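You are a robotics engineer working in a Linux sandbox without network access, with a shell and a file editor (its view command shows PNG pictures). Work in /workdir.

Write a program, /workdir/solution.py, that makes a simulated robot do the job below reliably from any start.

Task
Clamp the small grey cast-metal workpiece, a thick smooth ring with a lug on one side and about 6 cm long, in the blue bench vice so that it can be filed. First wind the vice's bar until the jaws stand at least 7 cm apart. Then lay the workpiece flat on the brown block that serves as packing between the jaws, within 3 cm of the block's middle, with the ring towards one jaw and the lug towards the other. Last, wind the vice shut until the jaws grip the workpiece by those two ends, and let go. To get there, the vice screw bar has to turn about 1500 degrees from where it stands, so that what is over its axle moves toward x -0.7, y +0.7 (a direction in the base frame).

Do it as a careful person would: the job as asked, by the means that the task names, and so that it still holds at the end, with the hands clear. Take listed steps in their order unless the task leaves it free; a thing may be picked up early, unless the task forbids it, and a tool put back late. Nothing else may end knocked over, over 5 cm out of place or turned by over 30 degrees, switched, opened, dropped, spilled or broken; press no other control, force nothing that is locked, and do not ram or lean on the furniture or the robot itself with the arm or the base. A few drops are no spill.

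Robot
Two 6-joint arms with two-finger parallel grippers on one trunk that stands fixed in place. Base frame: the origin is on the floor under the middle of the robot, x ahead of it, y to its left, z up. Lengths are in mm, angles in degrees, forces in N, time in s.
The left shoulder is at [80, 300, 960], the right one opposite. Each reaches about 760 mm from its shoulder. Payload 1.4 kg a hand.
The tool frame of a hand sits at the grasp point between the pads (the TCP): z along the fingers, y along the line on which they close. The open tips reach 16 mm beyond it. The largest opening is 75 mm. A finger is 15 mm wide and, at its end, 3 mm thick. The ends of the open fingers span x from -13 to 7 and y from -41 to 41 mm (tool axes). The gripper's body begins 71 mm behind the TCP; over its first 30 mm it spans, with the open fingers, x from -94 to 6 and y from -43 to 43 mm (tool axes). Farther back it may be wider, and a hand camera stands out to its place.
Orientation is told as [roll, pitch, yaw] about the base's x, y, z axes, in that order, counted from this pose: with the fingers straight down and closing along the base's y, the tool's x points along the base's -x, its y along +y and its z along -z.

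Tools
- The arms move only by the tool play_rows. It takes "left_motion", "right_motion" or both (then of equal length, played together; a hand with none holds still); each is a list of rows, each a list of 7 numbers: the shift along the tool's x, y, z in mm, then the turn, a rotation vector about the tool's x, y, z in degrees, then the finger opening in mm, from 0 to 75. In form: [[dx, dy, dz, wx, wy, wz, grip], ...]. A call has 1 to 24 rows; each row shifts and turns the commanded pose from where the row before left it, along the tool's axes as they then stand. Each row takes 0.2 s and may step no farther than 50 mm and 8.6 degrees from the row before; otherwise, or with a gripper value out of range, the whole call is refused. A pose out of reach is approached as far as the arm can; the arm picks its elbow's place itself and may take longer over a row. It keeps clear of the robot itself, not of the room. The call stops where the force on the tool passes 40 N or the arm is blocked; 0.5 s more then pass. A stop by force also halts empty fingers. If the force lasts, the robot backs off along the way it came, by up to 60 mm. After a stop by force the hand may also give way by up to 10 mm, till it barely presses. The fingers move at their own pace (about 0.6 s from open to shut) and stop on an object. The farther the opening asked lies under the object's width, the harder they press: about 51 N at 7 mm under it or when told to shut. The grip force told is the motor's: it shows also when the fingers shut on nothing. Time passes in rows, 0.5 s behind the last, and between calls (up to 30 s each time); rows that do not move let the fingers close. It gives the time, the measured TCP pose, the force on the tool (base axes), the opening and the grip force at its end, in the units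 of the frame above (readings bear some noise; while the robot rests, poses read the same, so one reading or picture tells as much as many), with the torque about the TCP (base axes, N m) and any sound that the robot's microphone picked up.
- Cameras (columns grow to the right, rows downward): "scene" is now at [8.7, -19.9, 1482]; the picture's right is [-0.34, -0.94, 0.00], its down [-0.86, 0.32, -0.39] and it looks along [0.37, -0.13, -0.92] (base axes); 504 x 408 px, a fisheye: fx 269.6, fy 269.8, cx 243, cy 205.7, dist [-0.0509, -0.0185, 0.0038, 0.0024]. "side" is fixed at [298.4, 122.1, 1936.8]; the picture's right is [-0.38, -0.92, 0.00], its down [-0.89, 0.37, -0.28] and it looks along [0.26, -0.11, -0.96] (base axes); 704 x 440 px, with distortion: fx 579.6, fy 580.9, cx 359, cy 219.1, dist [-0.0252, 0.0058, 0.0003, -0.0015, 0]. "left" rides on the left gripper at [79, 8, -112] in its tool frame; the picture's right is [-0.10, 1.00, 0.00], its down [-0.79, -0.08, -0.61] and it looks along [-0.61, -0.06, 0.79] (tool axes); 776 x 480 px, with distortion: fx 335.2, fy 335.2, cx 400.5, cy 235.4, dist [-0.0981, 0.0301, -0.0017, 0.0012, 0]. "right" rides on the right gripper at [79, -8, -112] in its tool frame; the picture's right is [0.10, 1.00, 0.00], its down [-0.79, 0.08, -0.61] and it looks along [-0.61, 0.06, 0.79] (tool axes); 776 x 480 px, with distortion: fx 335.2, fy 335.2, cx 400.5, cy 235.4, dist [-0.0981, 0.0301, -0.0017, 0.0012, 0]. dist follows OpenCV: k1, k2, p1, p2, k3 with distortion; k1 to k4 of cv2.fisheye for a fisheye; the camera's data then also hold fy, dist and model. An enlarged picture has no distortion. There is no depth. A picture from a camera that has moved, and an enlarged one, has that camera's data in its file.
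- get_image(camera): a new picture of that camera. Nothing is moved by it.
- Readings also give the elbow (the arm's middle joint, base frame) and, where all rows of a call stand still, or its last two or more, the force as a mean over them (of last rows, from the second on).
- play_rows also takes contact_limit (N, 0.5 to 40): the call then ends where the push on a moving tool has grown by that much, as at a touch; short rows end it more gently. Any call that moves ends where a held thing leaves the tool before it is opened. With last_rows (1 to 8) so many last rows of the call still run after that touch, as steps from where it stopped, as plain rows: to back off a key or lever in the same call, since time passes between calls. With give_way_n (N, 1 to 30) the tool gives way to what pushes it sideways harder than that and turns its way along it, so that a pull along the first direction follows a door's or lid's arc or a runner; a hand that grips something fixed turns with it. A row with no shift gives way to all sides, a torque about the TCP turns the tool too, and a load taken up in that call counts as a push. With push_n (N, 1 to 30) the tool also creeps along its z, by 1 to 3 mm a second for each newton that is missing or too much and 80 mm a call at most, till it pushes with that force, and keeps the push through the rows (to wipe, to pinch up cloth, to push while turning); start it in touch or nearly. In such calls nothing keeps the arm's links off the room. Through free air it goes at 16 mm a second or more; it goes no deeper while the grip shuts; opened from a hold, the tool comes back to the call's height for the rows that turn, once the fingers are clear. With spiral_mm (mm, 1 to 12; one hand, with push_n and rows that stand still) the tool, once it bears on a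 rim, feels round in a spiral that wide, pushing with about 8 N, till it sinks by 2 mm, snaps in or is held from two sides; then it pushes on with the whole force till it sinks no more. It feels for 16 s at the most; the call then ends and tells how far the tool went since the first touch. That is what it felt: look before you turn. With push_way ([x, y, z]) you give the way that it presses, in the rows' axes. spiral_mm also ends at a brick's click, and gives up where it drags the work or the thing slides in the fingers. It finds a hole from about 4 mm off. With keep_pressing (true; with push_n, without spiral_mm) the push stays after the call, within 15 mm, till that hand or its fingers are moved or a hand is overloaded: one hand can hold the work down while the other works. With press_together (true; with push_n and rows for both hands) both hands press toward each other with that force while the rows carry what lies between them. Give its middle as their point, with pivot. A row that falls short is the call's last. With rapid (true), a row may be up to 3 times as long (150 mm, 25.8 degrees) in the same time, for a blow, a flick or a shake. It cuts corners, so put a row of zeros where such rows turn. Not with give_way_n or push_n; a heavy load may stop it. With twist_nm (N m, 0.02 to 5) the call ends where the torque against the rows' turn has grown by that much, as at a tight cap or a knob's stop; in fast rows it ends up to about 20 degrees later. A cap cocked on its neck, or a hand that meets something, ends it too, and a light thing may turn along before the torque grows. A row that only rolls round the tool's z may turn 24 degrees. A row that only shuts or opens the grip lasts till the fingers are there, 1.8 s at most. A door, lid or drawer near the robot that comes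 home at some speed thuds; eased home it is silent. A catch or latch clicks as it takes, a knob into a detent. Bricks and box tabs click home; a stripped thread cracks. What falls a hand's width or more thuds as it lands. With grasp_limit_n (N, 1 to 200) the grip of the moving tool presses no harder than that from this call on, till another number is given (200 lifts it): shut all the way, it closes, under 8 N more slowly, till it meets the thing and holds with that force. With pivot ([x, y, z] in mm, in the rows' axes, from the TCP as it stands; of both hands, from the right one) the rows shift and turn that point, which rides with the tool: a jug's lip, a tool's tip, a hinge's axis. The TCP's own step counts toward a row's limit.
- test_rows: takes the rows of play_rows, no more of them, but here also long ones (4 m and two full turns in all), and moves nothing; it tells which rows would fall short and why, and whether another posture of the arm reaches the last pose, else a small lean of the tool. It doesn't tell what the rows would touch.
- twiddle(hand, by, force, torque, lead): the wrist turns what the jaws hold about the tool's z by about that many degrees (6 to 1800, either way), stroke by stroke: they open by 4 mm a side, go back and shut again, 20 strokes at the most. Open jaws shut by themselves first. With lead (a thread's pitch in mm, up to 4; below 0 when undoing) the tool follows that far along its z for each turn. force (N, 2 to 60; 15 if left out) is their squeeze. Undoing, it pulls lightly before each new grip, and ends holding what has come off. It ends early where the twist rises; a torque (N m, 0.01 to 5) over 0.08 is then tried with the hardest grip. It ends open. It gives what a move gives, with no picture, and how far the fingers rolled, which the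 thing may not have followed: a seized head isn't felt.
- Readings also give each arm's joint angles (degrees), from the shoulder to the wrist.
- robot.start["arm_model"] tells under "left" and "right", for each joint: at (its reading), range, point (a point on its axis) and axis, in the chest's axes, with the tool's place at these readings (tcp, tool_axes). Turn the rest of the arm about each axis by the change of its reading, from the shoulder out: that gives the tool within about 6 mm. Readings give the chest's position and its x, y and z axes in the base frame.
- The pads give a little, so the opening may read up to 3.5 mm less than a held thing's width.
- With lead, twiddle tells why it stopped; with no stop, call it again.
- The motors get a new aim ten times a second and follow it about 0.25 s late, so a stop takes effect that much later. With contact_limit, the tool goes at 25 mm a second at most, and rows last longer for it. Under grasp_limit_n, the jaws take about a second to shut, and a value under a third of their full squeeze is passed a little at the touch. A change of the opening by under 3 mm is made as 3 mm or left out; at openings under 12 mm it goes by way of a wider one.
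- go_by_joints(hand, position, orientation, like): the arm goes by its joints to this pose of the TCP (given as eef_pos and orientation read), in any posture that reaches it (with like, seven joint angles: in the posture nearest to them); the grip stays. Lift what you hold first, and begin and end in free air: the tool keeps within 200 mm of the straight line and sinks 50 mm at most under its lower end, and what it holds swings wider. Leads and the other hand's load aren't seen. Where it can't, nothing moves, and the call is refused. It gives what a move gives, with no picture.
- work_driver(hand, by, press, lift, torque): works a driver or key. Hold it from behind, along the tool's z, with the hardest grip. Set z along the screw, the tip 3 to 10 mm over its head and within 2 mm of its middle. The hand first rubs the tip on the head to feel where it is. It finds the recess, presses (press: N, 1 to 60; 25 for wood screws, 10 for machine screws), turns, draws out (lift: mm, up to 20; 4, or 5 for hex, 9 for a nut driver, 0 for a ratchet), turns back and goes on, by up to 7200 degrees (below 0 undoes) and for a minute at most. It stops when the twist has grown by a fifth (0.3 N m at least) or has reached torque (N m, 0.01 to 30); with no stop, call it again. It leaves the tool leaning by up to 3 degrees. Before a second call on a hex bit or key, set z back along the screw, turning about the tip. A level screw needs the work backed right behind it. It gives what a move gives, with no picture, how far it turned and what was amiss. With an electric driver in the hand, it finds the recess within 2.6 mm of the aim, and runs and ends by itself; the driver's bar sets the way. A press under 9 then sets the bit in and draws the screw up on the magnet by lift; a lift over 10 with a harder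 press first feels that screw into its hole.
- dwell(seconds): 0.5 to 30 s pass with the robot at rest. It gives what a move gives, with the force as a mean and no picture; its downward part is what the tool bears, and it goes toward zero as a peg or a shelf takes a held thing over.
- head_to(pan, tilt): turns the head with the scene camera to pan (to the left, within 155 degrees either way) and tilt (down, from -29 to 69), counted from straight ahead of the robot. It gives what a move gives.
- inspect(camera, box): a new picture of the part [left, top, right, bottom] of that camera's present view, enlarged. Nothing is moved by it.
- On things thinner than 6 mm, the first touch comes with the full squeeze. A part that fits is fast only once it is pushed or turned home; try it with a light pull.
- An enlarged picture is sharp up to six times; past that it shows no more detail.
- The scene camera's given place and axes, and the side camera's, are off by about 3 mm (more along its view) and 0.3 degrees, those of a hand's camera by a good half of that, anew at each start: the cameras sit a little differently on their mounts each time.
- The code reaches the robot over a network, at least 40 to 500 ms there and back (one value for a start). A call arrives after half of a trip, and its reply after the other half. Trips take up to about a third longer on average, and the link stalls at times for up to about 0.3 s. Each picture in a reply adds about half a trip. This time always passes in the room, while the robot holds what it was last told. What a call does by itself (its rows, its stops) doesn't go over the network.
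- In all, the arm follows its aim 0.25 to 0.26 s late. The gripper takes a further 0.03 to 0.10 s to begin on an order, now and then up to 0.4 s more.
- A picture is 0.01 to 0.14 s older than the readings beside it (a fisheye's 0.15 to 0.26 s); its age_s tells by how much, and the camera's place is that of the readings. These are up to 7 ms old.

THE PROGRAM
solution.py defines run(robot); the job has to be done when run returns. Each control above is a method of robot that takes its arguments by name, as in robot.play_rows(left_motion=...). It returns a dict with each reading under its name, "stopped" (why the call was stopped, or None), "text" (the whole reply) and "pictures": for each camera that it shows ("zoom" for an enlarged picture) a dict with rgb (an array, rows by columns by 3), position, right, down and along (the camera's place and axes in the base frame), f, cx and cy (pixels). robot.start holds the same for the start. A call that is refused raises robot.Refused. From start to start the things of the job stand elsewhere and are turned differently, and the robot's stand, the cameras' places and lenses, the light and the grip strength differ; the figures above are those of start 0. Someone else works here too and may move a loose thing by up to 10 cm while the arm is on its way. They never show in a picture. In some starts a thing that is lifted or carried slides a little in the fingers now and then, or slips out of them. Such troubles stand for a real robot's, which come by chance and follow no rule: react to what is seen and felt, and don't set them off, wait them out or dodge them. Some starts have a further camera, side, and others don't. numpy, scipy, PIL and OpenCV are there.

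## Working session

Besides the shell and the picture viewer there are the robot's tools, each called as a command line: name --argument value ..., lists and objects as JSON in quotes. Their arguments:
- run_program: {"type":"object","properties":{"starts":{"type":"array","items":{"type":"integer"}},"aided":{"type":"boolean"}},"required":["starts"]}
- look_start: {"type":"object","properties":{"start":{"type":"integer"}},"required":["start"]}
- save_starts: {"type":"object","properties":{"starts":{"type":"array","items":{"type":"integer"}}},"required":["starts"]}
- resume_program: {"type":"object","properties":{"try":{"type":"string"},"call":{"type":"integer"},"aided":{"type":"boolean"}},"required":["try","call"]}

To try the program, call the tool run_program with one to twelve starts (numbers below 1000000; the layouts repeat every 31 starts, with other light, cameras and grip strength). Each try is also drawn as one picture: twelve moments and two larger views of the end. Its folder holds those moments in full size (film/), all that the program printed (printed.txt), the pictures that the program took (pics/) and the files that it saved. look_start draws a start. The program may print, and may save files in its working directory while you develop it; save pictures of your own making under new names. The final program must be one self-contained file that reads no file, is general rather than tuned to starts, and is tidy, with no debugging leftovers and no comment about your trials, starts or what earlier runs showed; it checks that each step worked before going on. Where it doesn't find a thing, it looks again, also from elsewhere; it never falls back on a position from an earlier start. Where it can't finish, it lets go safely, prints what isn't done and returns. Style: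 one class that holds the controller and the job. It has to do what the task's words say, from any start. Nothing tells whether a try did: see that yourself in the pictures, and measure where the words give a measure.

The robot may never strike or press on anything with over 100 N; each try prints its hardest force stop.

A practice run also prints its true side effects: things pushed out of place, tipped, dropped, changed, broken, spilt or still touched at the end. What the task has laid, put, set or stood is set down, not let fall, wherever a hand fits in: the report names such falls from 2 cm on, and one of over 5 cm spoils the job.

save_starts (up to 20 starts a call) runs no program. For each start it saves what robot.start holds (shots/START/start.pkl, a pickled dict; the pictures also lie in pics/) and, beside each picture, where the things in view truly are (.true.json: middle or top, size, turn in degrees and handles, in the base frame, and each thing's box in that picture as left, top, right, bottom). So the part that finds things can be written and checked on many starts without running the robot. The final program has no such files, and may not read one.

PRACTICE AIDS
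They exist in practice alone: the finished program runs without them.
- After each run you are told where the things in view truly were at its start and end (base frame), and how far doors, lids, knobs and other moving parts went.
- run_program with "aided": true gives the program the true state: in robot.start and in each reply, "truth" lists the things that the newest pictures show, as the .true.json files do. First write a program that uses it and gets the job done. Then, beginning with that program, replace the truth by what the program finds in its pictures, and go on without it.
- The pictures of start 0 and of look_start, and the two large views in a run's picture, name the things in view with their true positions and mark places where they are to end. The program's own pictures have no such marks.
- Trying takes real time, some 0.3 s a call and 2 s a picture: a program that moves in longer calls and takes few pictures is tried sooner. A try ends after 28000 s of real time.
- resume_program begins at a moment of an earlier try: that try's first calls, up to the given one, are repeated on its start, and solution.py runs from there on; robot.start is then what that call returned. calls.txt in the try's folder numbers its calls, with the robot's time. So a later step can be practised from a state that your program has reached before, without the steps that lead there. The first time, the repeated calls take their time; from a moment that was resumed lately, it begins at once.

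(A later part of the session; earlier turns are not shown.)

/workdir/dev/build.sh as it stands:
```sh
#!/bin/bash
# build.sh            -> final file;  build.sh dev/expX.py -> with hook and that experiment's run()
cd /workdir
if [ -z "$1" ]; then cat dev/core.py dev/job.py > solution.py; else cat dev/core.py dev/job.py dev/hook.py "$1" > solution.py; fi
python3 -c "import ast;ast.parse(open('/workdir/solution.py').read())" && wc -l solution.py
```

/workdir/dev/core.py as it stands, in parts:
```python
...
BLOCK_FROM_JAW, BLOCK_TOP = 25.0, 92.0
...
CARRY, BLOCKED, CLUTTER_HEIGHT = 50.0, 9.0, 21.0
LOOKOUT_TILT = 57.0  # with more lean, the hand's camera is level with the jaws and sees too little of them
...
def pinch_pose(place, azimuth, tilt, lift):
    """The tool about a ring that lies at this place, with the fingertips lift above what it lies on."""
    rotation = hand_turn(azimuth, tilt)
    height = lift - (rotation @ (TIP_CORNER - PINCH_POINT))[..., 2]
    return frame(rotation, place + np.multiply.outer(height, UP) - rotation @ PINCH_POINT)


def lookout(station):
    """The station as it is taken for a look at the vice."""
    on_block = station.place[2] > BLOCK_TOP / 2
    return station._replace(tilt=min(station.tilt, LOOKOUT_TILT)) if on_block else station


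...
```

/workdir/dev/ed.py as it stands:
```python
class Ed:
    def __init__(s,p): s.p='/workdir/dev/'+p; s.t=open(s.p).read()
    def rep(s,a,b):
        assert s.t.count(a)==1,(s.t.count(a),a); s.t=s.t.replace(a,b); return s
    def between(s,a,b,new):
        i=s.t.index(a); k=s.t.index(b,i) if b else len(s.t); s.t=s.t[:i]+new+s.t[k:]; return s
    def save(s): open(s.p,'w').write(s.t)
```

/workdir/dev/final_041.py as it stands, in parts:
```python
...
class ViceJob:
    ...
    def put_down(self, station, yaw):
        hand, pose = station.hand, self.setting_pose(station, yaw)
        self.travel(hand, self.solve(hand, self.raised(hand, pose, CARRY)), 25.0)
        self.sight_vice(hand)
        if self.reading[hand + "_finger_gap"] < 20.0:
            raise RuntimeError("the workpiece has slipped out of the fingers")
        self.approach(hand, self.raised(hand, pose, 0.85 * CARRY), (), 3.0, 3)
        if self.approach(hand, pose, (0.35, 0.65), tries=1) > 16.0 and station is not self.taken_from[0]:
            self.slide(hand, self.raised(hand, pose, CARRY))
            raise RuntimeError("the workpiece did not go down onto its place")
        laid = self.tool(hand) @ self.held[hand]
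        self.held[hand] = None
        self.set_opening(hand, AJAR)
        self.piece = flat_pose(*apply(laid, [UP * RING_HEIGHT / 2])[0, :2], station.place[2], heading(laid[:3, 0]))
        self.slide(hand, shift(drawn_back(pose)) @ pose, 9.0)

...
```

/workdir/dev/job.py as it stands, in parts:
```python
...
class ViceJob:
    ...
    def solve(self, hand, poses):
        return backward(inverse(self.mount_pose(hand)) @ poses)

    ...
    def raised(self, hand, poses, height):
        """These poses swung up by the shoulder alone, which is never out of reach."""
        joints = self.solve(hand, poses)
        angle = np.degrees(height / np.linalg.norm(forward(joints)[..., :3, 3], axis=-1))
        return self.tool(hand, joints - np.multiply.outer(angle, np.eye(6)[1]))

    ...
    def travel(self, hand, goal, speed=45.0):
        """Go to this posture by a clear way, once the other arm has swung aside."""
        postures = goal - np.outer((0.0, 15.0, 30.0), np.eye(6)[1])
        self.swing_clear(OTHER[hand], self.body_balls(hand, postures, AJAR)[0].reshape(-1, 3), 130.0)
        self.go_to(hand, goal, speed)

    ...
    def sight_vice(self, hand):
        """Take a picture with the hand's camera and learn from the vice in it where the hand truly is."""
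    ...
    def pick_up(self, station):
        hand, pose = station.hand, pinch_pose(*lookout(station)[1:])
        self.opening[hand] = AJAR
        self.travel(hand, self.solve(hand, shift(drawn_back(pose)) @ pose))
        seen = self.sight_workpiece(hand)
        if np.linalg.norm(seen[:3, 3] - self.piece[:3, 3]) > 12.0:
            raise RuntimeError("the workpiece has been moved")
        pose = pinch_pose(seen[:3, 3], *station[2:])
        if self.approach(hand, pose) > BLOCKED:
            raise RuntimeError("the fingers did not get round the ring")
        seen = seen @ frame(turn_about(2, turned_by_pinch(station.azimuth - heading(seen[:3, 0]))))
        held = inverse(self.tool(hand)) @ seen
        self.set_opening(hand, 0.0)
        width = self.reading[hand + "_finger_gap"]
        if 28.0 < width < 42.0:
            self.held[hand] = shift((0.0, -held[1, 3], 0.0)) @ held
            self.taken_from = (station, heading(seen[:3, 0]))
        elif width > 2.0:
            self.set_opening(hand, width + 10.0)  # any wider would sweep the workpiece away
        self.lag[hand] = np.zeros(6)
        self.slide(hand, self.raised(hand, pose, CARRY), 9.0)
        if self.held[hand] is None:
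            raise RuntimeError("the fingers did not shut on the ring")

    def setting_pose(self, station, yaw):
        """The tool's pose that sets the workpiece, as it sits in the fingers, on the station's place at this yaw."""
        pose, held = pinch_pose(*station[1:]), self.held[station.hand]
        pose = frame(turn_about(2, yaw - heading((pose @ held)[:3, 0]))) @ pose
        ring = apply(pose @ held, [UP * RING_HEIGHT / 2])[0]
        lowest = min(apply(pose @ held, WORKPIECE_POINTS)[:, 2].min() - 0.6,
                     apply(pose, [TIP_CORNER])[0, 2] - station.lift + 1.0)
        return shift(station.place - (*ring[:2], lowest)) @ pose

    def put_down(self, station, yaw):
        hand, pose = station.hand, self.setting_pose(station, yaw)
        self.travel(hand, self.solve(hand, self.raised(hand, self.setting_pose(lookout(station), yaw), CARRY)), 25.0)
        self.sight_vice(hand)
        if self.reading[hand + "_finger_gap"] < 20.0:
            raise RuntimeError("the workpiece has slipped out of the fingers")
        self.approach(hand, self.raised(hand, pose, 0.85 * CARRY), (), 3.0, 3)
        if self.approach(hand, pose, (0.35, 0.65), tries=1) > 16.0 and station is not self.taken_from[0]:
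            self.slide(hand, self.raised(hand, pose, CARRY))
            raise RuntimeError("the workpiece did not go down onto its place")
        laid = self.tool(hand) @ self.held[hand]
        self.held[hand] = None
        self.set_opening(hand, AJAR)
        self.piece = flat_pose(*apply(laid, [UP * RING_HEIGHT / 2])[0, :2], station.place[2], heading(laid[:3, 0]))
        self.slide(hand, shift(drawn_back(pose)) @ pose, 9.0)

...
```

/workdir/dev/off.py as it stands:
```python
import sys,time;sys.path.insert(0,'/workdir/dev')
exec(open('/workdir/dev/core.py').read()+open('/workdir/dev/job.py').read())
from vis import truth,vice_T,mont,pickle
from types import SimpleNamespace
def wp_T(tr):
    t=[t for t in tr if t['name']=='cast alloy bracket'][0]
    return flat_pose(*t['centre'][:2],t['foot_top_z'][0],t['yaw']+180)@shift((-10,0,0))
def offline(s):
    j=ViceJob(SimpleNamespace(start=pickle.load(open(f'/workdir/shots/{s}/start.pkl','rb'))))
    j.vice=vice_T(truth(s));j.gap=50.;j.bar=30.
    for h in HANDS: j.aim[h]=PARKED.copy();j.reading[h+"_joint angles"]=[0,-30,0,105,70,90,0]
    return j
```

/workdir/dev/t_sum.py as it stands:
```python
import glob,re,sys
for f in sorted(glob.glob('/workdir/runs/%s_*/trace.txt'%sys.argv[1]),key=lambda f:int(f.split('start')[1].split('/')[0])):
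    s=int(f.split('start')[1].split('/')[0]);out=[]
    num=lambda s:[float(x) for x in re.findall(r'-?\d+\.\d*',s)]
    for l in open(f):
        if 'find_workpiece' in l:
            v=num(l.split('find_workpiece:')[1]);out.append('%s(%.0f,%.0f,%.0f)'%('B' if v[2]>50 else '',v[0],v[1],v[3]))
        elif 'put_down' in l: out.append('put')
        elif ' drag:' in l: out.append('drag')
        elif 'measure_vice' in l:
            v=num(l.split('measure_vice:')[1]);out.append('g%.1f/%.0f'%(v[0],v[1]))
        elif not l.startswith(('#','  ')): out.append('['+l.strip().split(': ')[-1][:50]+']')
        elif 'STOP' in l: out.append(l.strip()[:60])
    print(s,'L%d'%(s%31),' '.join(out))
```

```bash
cd /workdir && sed -n 1,260p dev/core.py
```

```text
"""Clamp the cast ring in the bench vice: wind open, lay the ring on the block, wind shut.

Lengths are in mm and angles in degrees. Planning is done in the vice frame: its origin lies on
the bench top under the middle of the fixed jaw's face, x runs along the screw away from the bar,
and z is up. The workpiece frame lies under the middle of the ring, with x towards the lug.
"""
import heapq
import itertools
import re
from collections import namedtuple

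import cv2
import numpy as np
from scipy.spatial import ConvexHull
from scipy.spatial.transform import Rotation

HANDS = ("left", "right")
OTHER = {"left": "right", "right": "left"}
MIRROR = {"left": -1.0, "right": 1.0}
UP = np.array([0.0, 0.0, 1.0])

# The arm. Joints: turn, shoulder, elbow, wrist pitch, wrist swing, roll (the same for both sides).
SHOULDER_OUT, UPPER_ARM, FOREARM, WRIST, ELBOW_STRAIGHT = 20.0, 264.0, 252.2, 74.0, 13.75
WRIST_TO_TCP = np.array([44.0, 0.0, 166.4])
JOINT_LOW = np.array([-140.0, -88.0, ELBOW_STRAIGHT + 8, -88.0, -88.0, -118.0])
JOINT_HIGH = np.array([140.0, 118.0, 175.0, 88.0, 88.0, 118.0])
STIFFNESS = np.array([80.0, 80.0, 80.0, 10.0, 10.0, 10.0])  # N m per radian
PARKED = np.array([0.0, -30.0, 105.0, 70.0, 0.0, 0.0])
OPEN, AJAR = 75.0, 50.0
TRAVEL_ROOM = 35.0  # what a travelling arm keeps from things, where its start and goal allow it
TIP_CORNER, PINCH_POINT = np.array([[6.5, 0.0, 16.0], [0.0, 0.0, 8.0]])

# The vice and the workpiece.
DEGREES_PER_MM = 60.0
AXLE_HEIGHT, BAR_OUT, BAR_HALF, BAR_RADIUS = 46.0, 74.5, 85.0, 4.7
BLOCK_FROM_JAW, BLOCK_TOP = 25.0, 92.0
BENCH_EDGE = -12.0
RING_RADIUS, HOLE_RADIUS, RING_HEIGHT = 17.0, 11.0, 18.0
EAR_END, LUG_END, BOSS_RADIUS = -21.0, 41.0, 6.0

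# Pinching: the hand's headings and leans that are tried, and the fingertips' heights over the support.
AZIMUTHS = np.arange(0.0, 360.0, 10.0)
TILTS = np.array([10.0, 20.0, 30.0, 38.0, 45.0, 50.0, 55.0, 59.0, 63.0, 66.0, 69.0])
LIFTS, LIFT_COSTS = (4.0, 9.0, 14.0), (1.0, 6.0, 32.0)  # the last only for laying on the block
CARRY, BLOCKED, CLUTTER_HEIGHT = 50.0, 9.0, 21.0
LOOKOUT_TILT = 57.0  # with more lean, the hand's camera is level with the jaws and sees too little of them
MOST_SKEW = 38.0  # a workpiece that lies more askew to the fingers is turned by them as they shut
HOPELESS = 200.0  # a plan's cost that counts as no plan
MOST_STEPS, MOST_FAILURES = 30, 6  # in all, and in a row

# Dragging: how far short of the ring's middle the fingertips go into its hole, and how hard (N) they lean on its rim.
HOOK_SHORTS, HOOK_PRESS = (3.0, 5.5), 1.9

# Nudging the lug sideways: the fingertips' heights over the block, and the degrees that the workpiece turns a mm.
NUDGE_LIFTS, NUDGE_RATE = (5.0, 8.0), 1.5

# Winding: the place on the shut fingers that pushes the bar, its circle, and the stand before it.
CRANK_POINT, CRANK_RADIUS, CRANK_STANDOFF = np.array([-5.0, 0.0, 0.0]), 64.0, 45.0
CRANK_LEAD = 17.0
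WIDE, GRIPPED = 77.0, 61.0  # the jaws' opening for loading, and with the workpiece clamped by its ends
MOST_TWIST = 0.42  # N m that the hand leans on the bar with, before it also trails
RUBBING = 5.5  # N along the screw that tell of fingertips on the jaw's casting
FINGER_AXIS = np.array([0.39, 0.0, 0.92])

Sighting = namedtuple("Sighting", "pose information ring lug")
Station = namedtuple("Station", "hand place azimuth tilt lift")


# ---------------------------------------------------------------------------------- geometry

def turn(vector):
    return Rotation.from_rotvec(np.array(vector, float), degrees=True).as_matrix()


def turn_about(axis, angle):
    return turn(np.multiply.outer(angle, np.eye(3)[axis]).reshape(-1, 3)).reshape(*np.shape(angle), 3, 3)


def rotation_vector(matrix):
    return Rotation.from_matrix(matrix).as_rotvec(degrees=True)


def frame(rotation=np.eye(3), position=(0.0, 0.0, 0.0)):
    """One pose matrix, or a stack of them."""
    stack = np.broadcast_shapes(np.shape(rotation)[:-2], np.shape(position)[:-1])
    pose = np.zeros((*stack, 4, 4))
    pose[..., :3, :3], pose[..., :3, 3], pose[..., 3, 3] = rotation, position, 1.0
    return pose


def difference(pose, other):
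    """The shift and the turn, in the common frame, that lead from the other pose to this one."""
    return np.concatenate([(pose - other)[:3, 3], rotation_vector(pose[:3, :3] @ other[:3, :3].T)])


def displaced(pose, six):
    return frame(turn(six[..., 3:]) @ pose[..., :3, :3], pose[..., :3, 3] + six[..., :3])


def lever_matrix(pose):
    """Takes a small move given in the pose's own frame to the same move in the outer frame."""
    rotation = pose[:3, :3]
    return np.block([[rotation, np.radians(np.cross(pose[:3, 3], rotation.T).T)], [np.zeros((3, 3)), rotation]])


def shift(vector):
    return frame(position=vector)


def small_move(six):
    return frame(turn(six[3:6]), six[:3])


def six_of(pose):
    return np.concatenate([pose[..., :3, 3], rotation_vector(pose[..., :3, :3])], axis=-1)


def inverse(pose):
    return np.linalg.inv(pose)


def apply(pose, points):
    return np.asarray(points, float) @ np.swapaxes(pose[..., :3, :3], -1, -2) + pose[..., None, :3, 3]


def unit(vectors):
    return vectors / (np.linalg.norm(vectors, axis=-1, keepdims=True) + 1e-12)


def wrap(angle, period=360.0):
    return (angle + period / 2) % period - period / 2


def heading(vector):
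    return np.degrees(np.arctan2(vector[..., 1], vector[..., 0]))


def direction(angle):
    angle = np.radians(angle)
    return np.stack([np.cos(angle), np.sin(angle), 0 * angle], axis=-1)


def flat_pose(x, y, z, yaw):
    return frame(turn_about(2, yaw), (x, y, z))


def hand_turn(azimuth, tilt, roll=0.0):
    """Fingers leaning by tilt from straight down towards azimuth, then rolled about themselves."""
    return turn_about(2, azimuth) @ turn_about(1, 180.0 - np.asarray(tilt)) @ turn_about(2, roll)


def straight(start, end, step=8.0):
    """Poses along a straight line, without the first."""
    way = difference(end, start)
    count = int(max(np.linalg.norm(way[:3]) / step, np.linalg.norm(way[3:]) / 4.0)) + 1
    return displaced(start, np.arange(1, count + 1)[:, None] / count * way)


def pinch_pose(place, azimuth, tilt, lift):
    """The tool about a ring that lies at this place, with the fingertips lift above what it lies on."""
    rotation = hand_turn(azimuth, tilt)
    height = lift - (rotation @ (TIP_CORNER - PINCH_POINT))[..., 2]
    return frame(rotation, place + np.multiply.outer(height, UP) - rotation @ PINCH_POINT)


def lookout(station):
    """The station as it is taken for a look at the vice."""
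    on_block = station.place[2] > BLOCK_TOP / 2
    return station._replace(tilt=min(station.tilt, LOOKOUT_TILT)) if on_block else station


def turned_by_pinch(skew):
    """How far the fingers turn the workpiece as they shut, when the hand's azimuth lies this far from its yaw."""
    skew = wrap(skew, 180.0)
    return skew - np.clip(skew, -MOST_SKEW, MOST_SKEW)


def hook_pose(place, azimuth, tilt, roll, short):
    """The shut fingertips in the hole of a ring at this place, and the slope of the edge that rests on its rim."""
    rotation, side = hand_turn(azimuth, tilt, roll), -np.sign(roll)[..., None] * np.eye(3)[1]
    rise = (rotation[..., 2, :] * unit(side / 3.0 - UP)).sum(-1)
    depth = np.clip(0.8 * rise * (HOLE_RADIUS - short), 0.0, None)
    tip = place - short[..., None] * direction(azimuth) + np.multiply.outer(RING_HEIGHT - depth, UP)
    return frame(rotation, tip - (rotation @ (TIP_CORNER + 3.0 * side)[..., None])[..., 0]), np.degrees(np.arcsin(rise))


def drawn_back(pose):
    """The offset from which the empty hand comes in to this pose."""
    return 30.0 * UP - 60.0 * pose[..., :3, 2]


def before_drag(pose):
    """The pose from which the shut hand looks at the workpiece before it comes in to this pose."""
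    return shift(40.0 * UP - 70.0 * unit(pose[..., :3, 2] * (1, 1, 0))) @ pose


# -------------------------------------------------------------------------------- kinematics

def arm_points(joints):
    """Elbow, wrist pitch axis and wrist centre, from the arm's mount."""
    outward = direction(joints[..., 0])
    point, points = SHOULDER_OUT * outward, []
    leans = np.cumsum(joints[..., 1:4], axis=-1) - [0.0, ELBOW_STRAIGHT, 0.0]
    for k, length in enumerate((UPPER_ARM, FOREARM, WRIST)):
        lean = np.radians(leans[..., k, None])
        point = point + length * (np.sin(lean) * outward + np.cos(lean) * [0.0, 0.0, 1.0])
        points.append(point)
    return points


def forward(joints):
    """The tool's pose from the arm's mount."""
    rotation = (turn_about(2, joints[..., 0]) @ turn_about(1, joints[..., 1:4].sum(-1))
                @ turn_about(0, joints[..., 4]) @ turn_about(2, joints[..., 5]))
    return frame(rotation, arm_points(joints)[2] + rotation @ WRIST_TO_TCP)


def backward(pose):
    """Joints for a tool pose from the arm's mount; out of reach gives the arm at full stretch towards it."""
    wrist = pose[..., :3, 3] - pose[..., :3, :3] @ WRIST_TO_TCP
    azimuth = heading(wrist)
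    rest = turn_about(2, -azimuth) @ pose[..., :3, :3]
    pitch = np.arctan2(rest[..., 0, 2], rest[..., 2, 2]) % (2 * np.pi)
    out = np.hypot(wrist[..., 0], wrist[..., 1]) - SHOULDER_OUT - WRIST * np.sin(pitch)
    up = wrist[..., 2] - WRIST * np.cos(pitch)
    bend = np.arccos(np.clip((out**2 + up**2 - UPPER_ARM**2 - FOREARM**2) / (2 * UPPER_ARM * FOREARM), -1, 1))
    bend = np.maximum(bend, np.radians(JOINT_LOW[2] - ELBOW_STRAIGHT))
    shoulder = np.arctan2(out, up) - np.arctan2(FOREARM * np.sin(bend), UPPER_ARM + FOREARM * np.cos(bend))
    elbow = bend + np.radians(ELBOW_STRAIGHT)
    swing = -np.arcsin(np.clip(rest[..., 1, 2], -1, 1))
    roll = np.arctan2(rest[..., 1, 0], rest[..., 1, 1])
    return np.degrees(np.stack([np.radians(azimuth), shoulder, elbow, pitch - shoulder - elbow, swing, roll], -1))


def joint_room(joints):
    """How far the tightest joint is from its end; negative where the pose can't be taken."""
    return np.minimum(joints - JOINT_LOW, JOINT_HIGH - joints).min(-1)


# ------------------------------------------------------------------------------------ shapes

def corners(*spans):
    return np.array(list(itertools.product(*spans)), float)


def circle(radius, count):
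    return radius * direction((np.arange(count) + 0.5) * 360.0 / count)


def extruded(profile, half_width):
    return np.array([(x, side * half_width, z) for x, z in profile for side in (-1, 1)], float)


def cylinder(radius, low, high, x=0.0, count=24):
    return np.vstack([circle(radius, count) + (x, 0.0, z) for z in (low, high)])


def solid(points, stuff, part, rounding=0.0):
    """A convex piece: the hull of the points, grown by the rounding."""
    hull = ConvexHull(points)
```

```bash
cd /workdir && cat dev/t_put9.py && cat dev/hook.py && cat dev/full.py && ls runs | tail -40
```

```text
from off import *
import glob
np.set_printoptions(precision=0,suppress=True,linewidth=200)
runs=sorted(glob.glob('/workdir/runs/02[247]_*/log.pkl')+glob.glob('/workdir/runs/03[345]_*/log.pkl')+glob.glob('/workdir/runs/04[058]_*/log.pkl'))
rows=[]
for f in runs:
    L=pickle.load(open(f,'rb'));lay=int(f.split('start')[1].split('/')[0])%31
    j=offline(lay);V=j.vice
    for e,nx in zip(L,L[1:]):
        if e['name']!='get_image' or e['kwargs']['camera']=='scene': continue
        hand=e['kwargs']['camera']
        if e['state']['held'][hand] is None: continue
        tr=[t for t in e['reply'].get('truth',[]) if t['name']=='cast alloy bracket']
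        if not tr: continue
        vars(j).update(e['state'])
        P0=j.tool(hand)@j.held[hand]
        if P0[2,3]<110: continue
        camz=apply(j.tool(hand),[(79,0,-112)])[0,2]
        j.error=nx['state']['error'];P1=j.tool(hand)@j.held[hand]
        t=apply(inverse(V),[tr[0]['centre']])[0]+(2,0,0)
        dyaw=wrap(tr[0]['yaw']+180-heading(V[:3,0])-heading(P0[:3,0]))
        rows.append((lay,f.split('/')[-2][:3],camz,t-apply(P0,[(10,0,9)])[0],t-apply(P1,[(10,0,9)])[0],dyaw))
for r in sorted(rows,key=lambda r:(r[0],r[1])):
    if r[0] in(17,24): print('L%d %s z%.0f'%r[:3],'before',r[3],'after',r[4],'yaw %.0f'%r[5])
o=[r for r in rows if r[0] not in(17,24)]
np.set_printoptions(precision=1)
for k in (3,4): v=np.array([r[k] for r in o]);print(len(v),'mean',v.mean(0),'rms',np.sqrt((v**2).mean(0)),'max',abs(v).max(0))


# ---- development only
import pickle, time, traceback
np.set_printoptions(precision=1, suppress=True, linewidth=200)


class Spy:
    def __init__(self, robot):
        self.robot, self.start, self.Refused = robot, robot.start, robot.Refused
        self.log, self.truth, self.job, self.n = [], {}, None, 0
        self.note(robot.start)

    def note(self, reply):
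        for thing in reply.get("truth") or []:
            self.truth[thing["name"]] = thing

    def __getattr__(self, name):
        def call(**kwargs):
            reply = getattr(self.robot, name)(**kwargs)
            self.n += 1
            self.note(reply)
            state = {k: pickle.loads(pickle.dumps(v)) for k, v in vars(self.job).items() if k not in ("robot", "scene", "reading", "stations", "taken_from", "tried", "clutter")} if self.job else {}
            if self.job:
                state["reading"] = {k: v for k, v in self.job.reading.items() if k != "pictures"}
            self.log.append(dict(n=self.n, name=name, kwargs=kwargs, reply=reply, state=state))
            if reply.get("stopped"):
                print(f"  #{self.n} STOP", reply["stopped"])
            return reply
        return call

    def save(self):
        pickle.dump(self.log, open("log.pkl", "wb"))


def traced(name, show):
    plain = getattr(ViceJob, name)
    def method(self, *args, **kwargs):
        began = time.process_time()
        result = plain(self, *args, **kwargs)
        text = str(show(self, result, *args)).replace("np.float64", "").replace("array", "").replace("(", "").replace(")", "").replace("'", "")
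        print(f"#{self.robot.n} t={self.reading.get('time_s', 0):.0f} {name}:", " ".join(text.split()))
        return result
    setattr(ViceJob, name, method)


def true_now(job):
    return [job.robot.truth.get(name, {}).get("now") for name in ("vice screw bar", "vice jaw")]


plain_fit_hand_camera = fit_hand_camera
def fit_hand_camera(view, camera, spread, pieces):
    result = plain_fit_hand_camera(view, camera, spread, pieces)
    tcp = np.array([[-8.0, 67.0, 137.0]])
    print("   hand fit: found %.2f" % result[2], "cam miss", six_of(inverse(camera) @ result[0]), "tcp miss", (apply(result[0], tcp) - apply(camera, tcp))[0],
          "sigma", np.sqrt(np.diag(np.linalg.inv(result[1] + 1e-6 * np.eye(6)))))
    return result


traced("find_vice", lambda j, r: (six_of(j.vice), round(j.gap, 1), j.bar))
traced("measure_vice", lambda j, r: (round(j.gap, 1), j.bar, true_now(j)))
traced("sight_vice", lambda j, r, hand, *a: (hand, j.error[hand]))
traced("plan_crank", lambda j, r: (r[0], r[1][:, 2].round(2) * 10, r[1][:, 0].round(2) * 10))


def crank_line(j, r, by, twist):
    hand = j.crank[0]
    spot = apply(j.tool(hand), [CRANK_POINT])[0] - hub_at(j.gap)
    return "by %.0f ff %.2f felt %.2f finger %.0f bar %.0f gap %.1f R %.0f x %.1f" % (by, twist, r, j.finger, j.bar, j.gap, np.hypot(*spot[1:]), spot[0]), true_now(j), j.push(hand)


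traced("push_bar", crank_line)


def true_vice(j):
    b = j.robot.truth["vice screw bar"]
    a = -np.array(b["axis"])
    return flat_pose(*(np.array(b["pivot"]) + (58 + b["now"] / 60) * a)[:2], 868, heading(a))


def true_piece(j):
    """x, y, z, yaw in the true vice frame, and the height"""
    t = j.robot.truth.get("cast alloy bracket")
    if t is None or "vice screw bar" not in j.robot.truth:
        return None
    pose = inverse(true_vice(j)) @ flat_pose(*t["centre"][:2], t["foot_top_z"][0], t["yaw"] + 180) @ shift((-10, 0, 0))
    return np.array([*pose[:3, 3], heading(pose[:3, 0]), t["foot_top_z"][1] - t["foot_top_z"][0], t["tilt"]])


def four(pose):
    return np.array([*pose[:3, 3], heading(pose[:3, 0]), np.degrees(np.arccos(np.clip(pose[2, 2], -1, 1)))])


def station_text(st):
    return "%s %s az%.0f t%.0f l%.0f" % (st.hand[0], st.place, wrap(st.azimuth), st.tilt, st.lift)


traced("find_workpiece", lambda j, r: (four(j.piece), "true", true_piece(j)))
traced("sight_workpiece", lambda j, r, hand, *a: (four(r), "true", true_piece(j), j.error[hand]))
traced("approach", lambda j, r, hand, pose, *a: (difference(j.tool(hand), pose), "push", j.push(hand), "true", true_piece(j)))
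traced("plan_move", lambda j, r: (np.round(r[3]), station_text(r[0]), station_text(r[1]), r[2]))
traced("pick_up", lambda j, r, st: (j.reading[st.hand + "_finger_gap"], four(j.tool(st.hand) @ j.held[st.hand]), "true", true_piece(j)))
traced("put_down", lambda j, r, st, yaw: (four(j.piece), "true", true_piece(j)))


plain_track = track_workpiece
def track_workpiece(view, camera, pose, *args):
    seen = plain_track(view, camera, pose, *args)
    print("   track: ring %.2f lug %.2f" % (seen.ring, seen.lug), difference(seen.pose, pose))
    return seen
traced("drag", lambda j, r, hand, pose, way, force: (hand, "tilt %.0f roll %.0f" % (np.degrees(np.arccos(-pose[2, 2])), np.degrees(np.arctan2(abs(pose[2, 1]), abs(pose[2, 0])))), way[-1], four(j.piece), "true", true_piece(j)))


def run(robot):
    import io, contextlib
    spy = Spy(robot)
    j = spy.job = ViceJob(spy)
    text = io.StringIO()
    with contextlib.redirect_stdout(text):
        try:
            j.run()
        except Exception:
            traceback.print_exc(file=text)
    open("trace.txt", "w").write(text.getvalue())
    print("\n".join(line[:150] for line in text.getvalue().split("\n") if not line.startswith(("#", "  ")))[-700:])
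    for e in spy.log:
        e["state"].pop("stations", None)
    spy.save()
039_start100003
039_start250017
039_start487654
039_start524
039_start525
039_start526
039_start527
039_start528
039_start529
039_start530
039_start731209
039_start999331
040_start731209
041_start731209
042_start114965
042_start168736
042_start186207
042_start225988
042_start238945
042_start356264
042_start358873
042_start412984
042_start491125
042_start800105
042_start802483
042_start98294
043_start802483
044_start802483
045_start358873
045_start802483
046_start802483
047_start358873
048_start358873
048_start544
048_start551
048_start575
048_start582
048_start606
048_start613
048_start802483
```

```bash
cd /workdir/dev && export OMP_NUM_THREADS=1 && python3 t_put9.py; python3 t_sum.py 048 | cut -c1-220 | head -80
```

```text
L17 022 z134 before [ 5. -7. -5.] after [  4. -12.  -1.] yaw -3
L17 045 z130 before [  3. -13.  -1.] after [ 2. -9.  8.] yaw -4
L17 045 z126 before [ 1. -9.  2.] after [ 0. -2.  9.] yaw -5
L17 048 z147 before [  9. -13.  -3.] after [13. -1.  1.] yaw -3
L17 048 z144 before [ 8. -9.  2.] after [  8. -12.   7.] yaw -6
L17 048 z146 before [ 7. -7.  7.] after [ 5. -8.  5.] yaw -8
L17 048 z149 before [ 5. -9. -1.] after [7. 3. 6.] yaw -5
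L17 048 z143 before [  7. -10.   2.] after [6. 8. 7.] yaw -3
L24 048 z142 before [11.  6. -3.] after [9. 1. 0.] yaw 0
L24 048 z149 before [11.  4. -2.] after [7. 2. 2.] yaw 0
L24 048 z145 before [11.  4.  2.] after [8. 2. 3.] yaw -0
15 mean [ 1.2  0.6 -0.4] rms [2.3 3.1 1.8] max [6.  5.4 3.6]
15 mean [ 3.5  1.  -0.2] rms [4.1 2.7 1.4] max [6.6 7.1 2.4]
544 L17 g76.6/76 (192,127,128) drag (176,331,127) put (46,181,180) put B(-28,3,171) [the workpiece lies out of reach on the block] g76.4/76 B(-28,3,171) [the workpiece lies out of reach on the block] g76.4/76 B(-28,3,172
551 L24 g76.5/75 (113,132,-158) put (56,166,166) put B(-25,13,178) g60.4/24 g60.5/22 [The workpiece is clamped in the vice.]
575 L17 g76.5/74 (192,127,129) drag (174,325,127) put (41,180,178) put B(-31,6,176) g60.2/22 g60.1/22 [The workpiece is clamped in the vice.]
582 L24 g76.2/74 (113,132,-158) put (57,165,167) put B(-34,8,173) [the workpiece lies out of reach on the block] g75.9/74 B(-34,8,173) g60.0/28 g60.0/22 [The workpiece is clamped in the vice.]
606 L17 g79.2/87 (191,127,128) drag (137,249,127) put (56,165,-180) put B(-32,20,178) g59.4/24 g59.4/24 [The workpiece is clamped in the vice.]
613 L24 g76.2/75 (113,132,-158) put (56,169,167) put B(-31,10,177) g60.1/22 g60.1/22 [The workpiece is clamped in the vice.]
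358873 L17 g75.9/75 (192,127,128) drag (145,261,128) put (41,180,180) put B(-29,18,179) g59.5/24 g59.6/22 [The workpiece is clamped in the vice.]
802483 L17 g76.6/80 (193,127,128) drag (172,326,126) put (43,180,180) put B(-34,25,-180) g60.0/24 g60.0/22 [The workpiece is clamped in the vice.]
```

```bash
cd /workdir && grep -h "plan_move" runs/048_start551/trace.txt runs/048_start575/trace.txt; echo; for f in runs/0[234]*/trace.txt; do s=${f#*start}; s=${s%/*}; l=$((s%31)); grep -h "plan_move" $f | grep -E "92\.?\] az[-0-9]+ t(59|63|66|69)" | tail -1 | sed "s/^/L$l ${f:5:3} /" ; done | sort | cut -c1-170
```

```text
#46 t=68 plan_move: 72.0, l [113.1 132. 0. ] az-8 t69 l4, l [ 56. 170. 0.] az-40 t66 l4, 170.0
#66 t=97 plan_move: 47.0, r [ 55.5 166.5 0. ] az-14 t69 l4, r [-28.3 14. 92. ] az0 t63 l9, 180.0
#61 t=90 plan_move: inf, l [192.1 127.1 0. ] az129 t10 l4, l [ 74. 268. 0.] az-50 t20 l4, 310.0
#78 t=126 plan_move: 83.0, l [173.6 324.8 0. ] az-83 t38 l4, l [ 42. 184. 0.] az-30 t38 l4, 180.0
#96 t=158 plan_move: 63.0, r [ 41.4 180.4 0. ] az-12 t69 l4, r [-28.3 14. 92. ] az-10 t66 l14, 180.0

L17 034 #86 t=148 plan_move: 63.0, r [ 42.2 182.3 0. ] az-12 t69 l4, r [-28. 14. 92.] az-10 t66 l14, 180.0
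L17 045 #88 t=181 plan_move: 64.0, r [ 42.9 177.5 0. ] az-15 t69 l4, r [-28. 14. 92.] az-10 t66 l14, 180.0
L17 048 #92 t=179 plan_move: 63.0, r [ 41.4 180. 0. ] az-10 t69 l4, r [-28. 14. 92.] az-10 t66 l14, 180.0
L24 035 #121 t=145 plan_move: 64.0, r [ 56.8 165.2 0. ] az-12 t69 l4, r [-28. 14. 92.] az0 t66 l14, 180.0
```

```bash
cd /workdir/dev && cp core.py core_048.py && cp job.py job_048.py && cat > /tmp/e1.py <<'EOF'
import sys; sys.path.insert(0,'/workdir/dev')
from ed import Ed
Ed('core.py').rep('''LOOKOUT_TILT = 57.0  # with more lean, the hand's camera is level with the jaws and sees too little of them
''','''SIGHTING_TILT = 60.0  # with more lean, the hand's camera is level with the jaws and sees too little of them
''').rep('''def lookout(station):
    """The station as it is taken for a look at the vice."""
    on_block = station.place[2] > BLOCK_TOP / 2
    return station._replace(tilt=min(station.tilt, LOOKOUT_TILT)) if on_block else station


''','').save()
Ed('job.py').rep('pinch_pose(*lookout(station)[1:])','pinch_pose(*station[1:])').rep('''        self.travel(hand, self.solve(hand, self.raised(hand, self.setting_pose(lookout(station), yaw), CARRY)), 25.0)
        self.sight_vice(hand)
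''','''        self.travel(hand, self.solve(hand, self.raised(hand, pose, CARRY)), 25.0)
        if station.place[2] < BLOCK_TOP / 2 or station.tilt < SIGHTING_TILT:
            self.sight_vice(hand)
''').save()
EOF
python3 /tmp/e1.py && cd .. && dev/build.sh /workdir/dev/full.py && diff <(cat dev/core.py dev/job.py) dev/final_041.py
```

```text
1751 solution.py
46d45
< SIGHTING_TILT = 60.0  # with more lean, the hand's camera is level with the jaws and sees too little of them
1314,1317c1313
<         """Wind the jaws onto the workpiece; it is clamped once a fresh push no longer turns the bar.
< 
<         One that could not be laid quite straight gets no second push, which would twist it out.
<         """
---
>         """Wind the jaws onto the workpiece; it is clamped once a fresh push no longer turns the bar."""
1321c1317
<         self.clamped = blocked and (still or self.mendings > 2) and abs(self.gap - GRIPPED) < 3.0
---
>         self.clamped = blocked and still and abs(self.gap - GRIPPED) < 3.0
1488c1484,1485
<         hand, pose = station.hand, pinch_pose(*station[1:])
---
>         hand = station.hand
>         pose = pinch_pose(*station[1:])
1500,1505c1497,1501
<         width = self.reading[hand + "_finger_gap"]
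<         if 28.0 < width < 42.0:
<             self.held[hand] = shift((0.0, -held[1, 3], 0.0)) @ held
<             self.taken_from = (station, heading(seen[:3, 0]))
<         elif width > 2.0:
<             self.set_opening(hand, width + 10.0)  # any wider would sweep the workpiece away
---
>         if not 28.0 < self.reading[hand + "_finger_gap"] < 42.0:
>             self.set_opening(hand, AJAR)
>             raise RuntimeError("the fingers did not shut on the ring")
>         self.held[hand] = shift((0.0, -held[1, 3], 0.0)) @ held
>         self.taken_from = (station, heading(seen[:3, 0]))
1508,1509d1503
<         if self.held[hand] is None:
<             raise RuntimeError("the fingers did not shut on the ring")
1523,1524c1517
<         if station.place[2] < BLOCK_TOP / 2 or station.tilt < SIGHTING_TILT:
<             self.sight_vice(hand)
---
>         self.sight_vice(hand)
```

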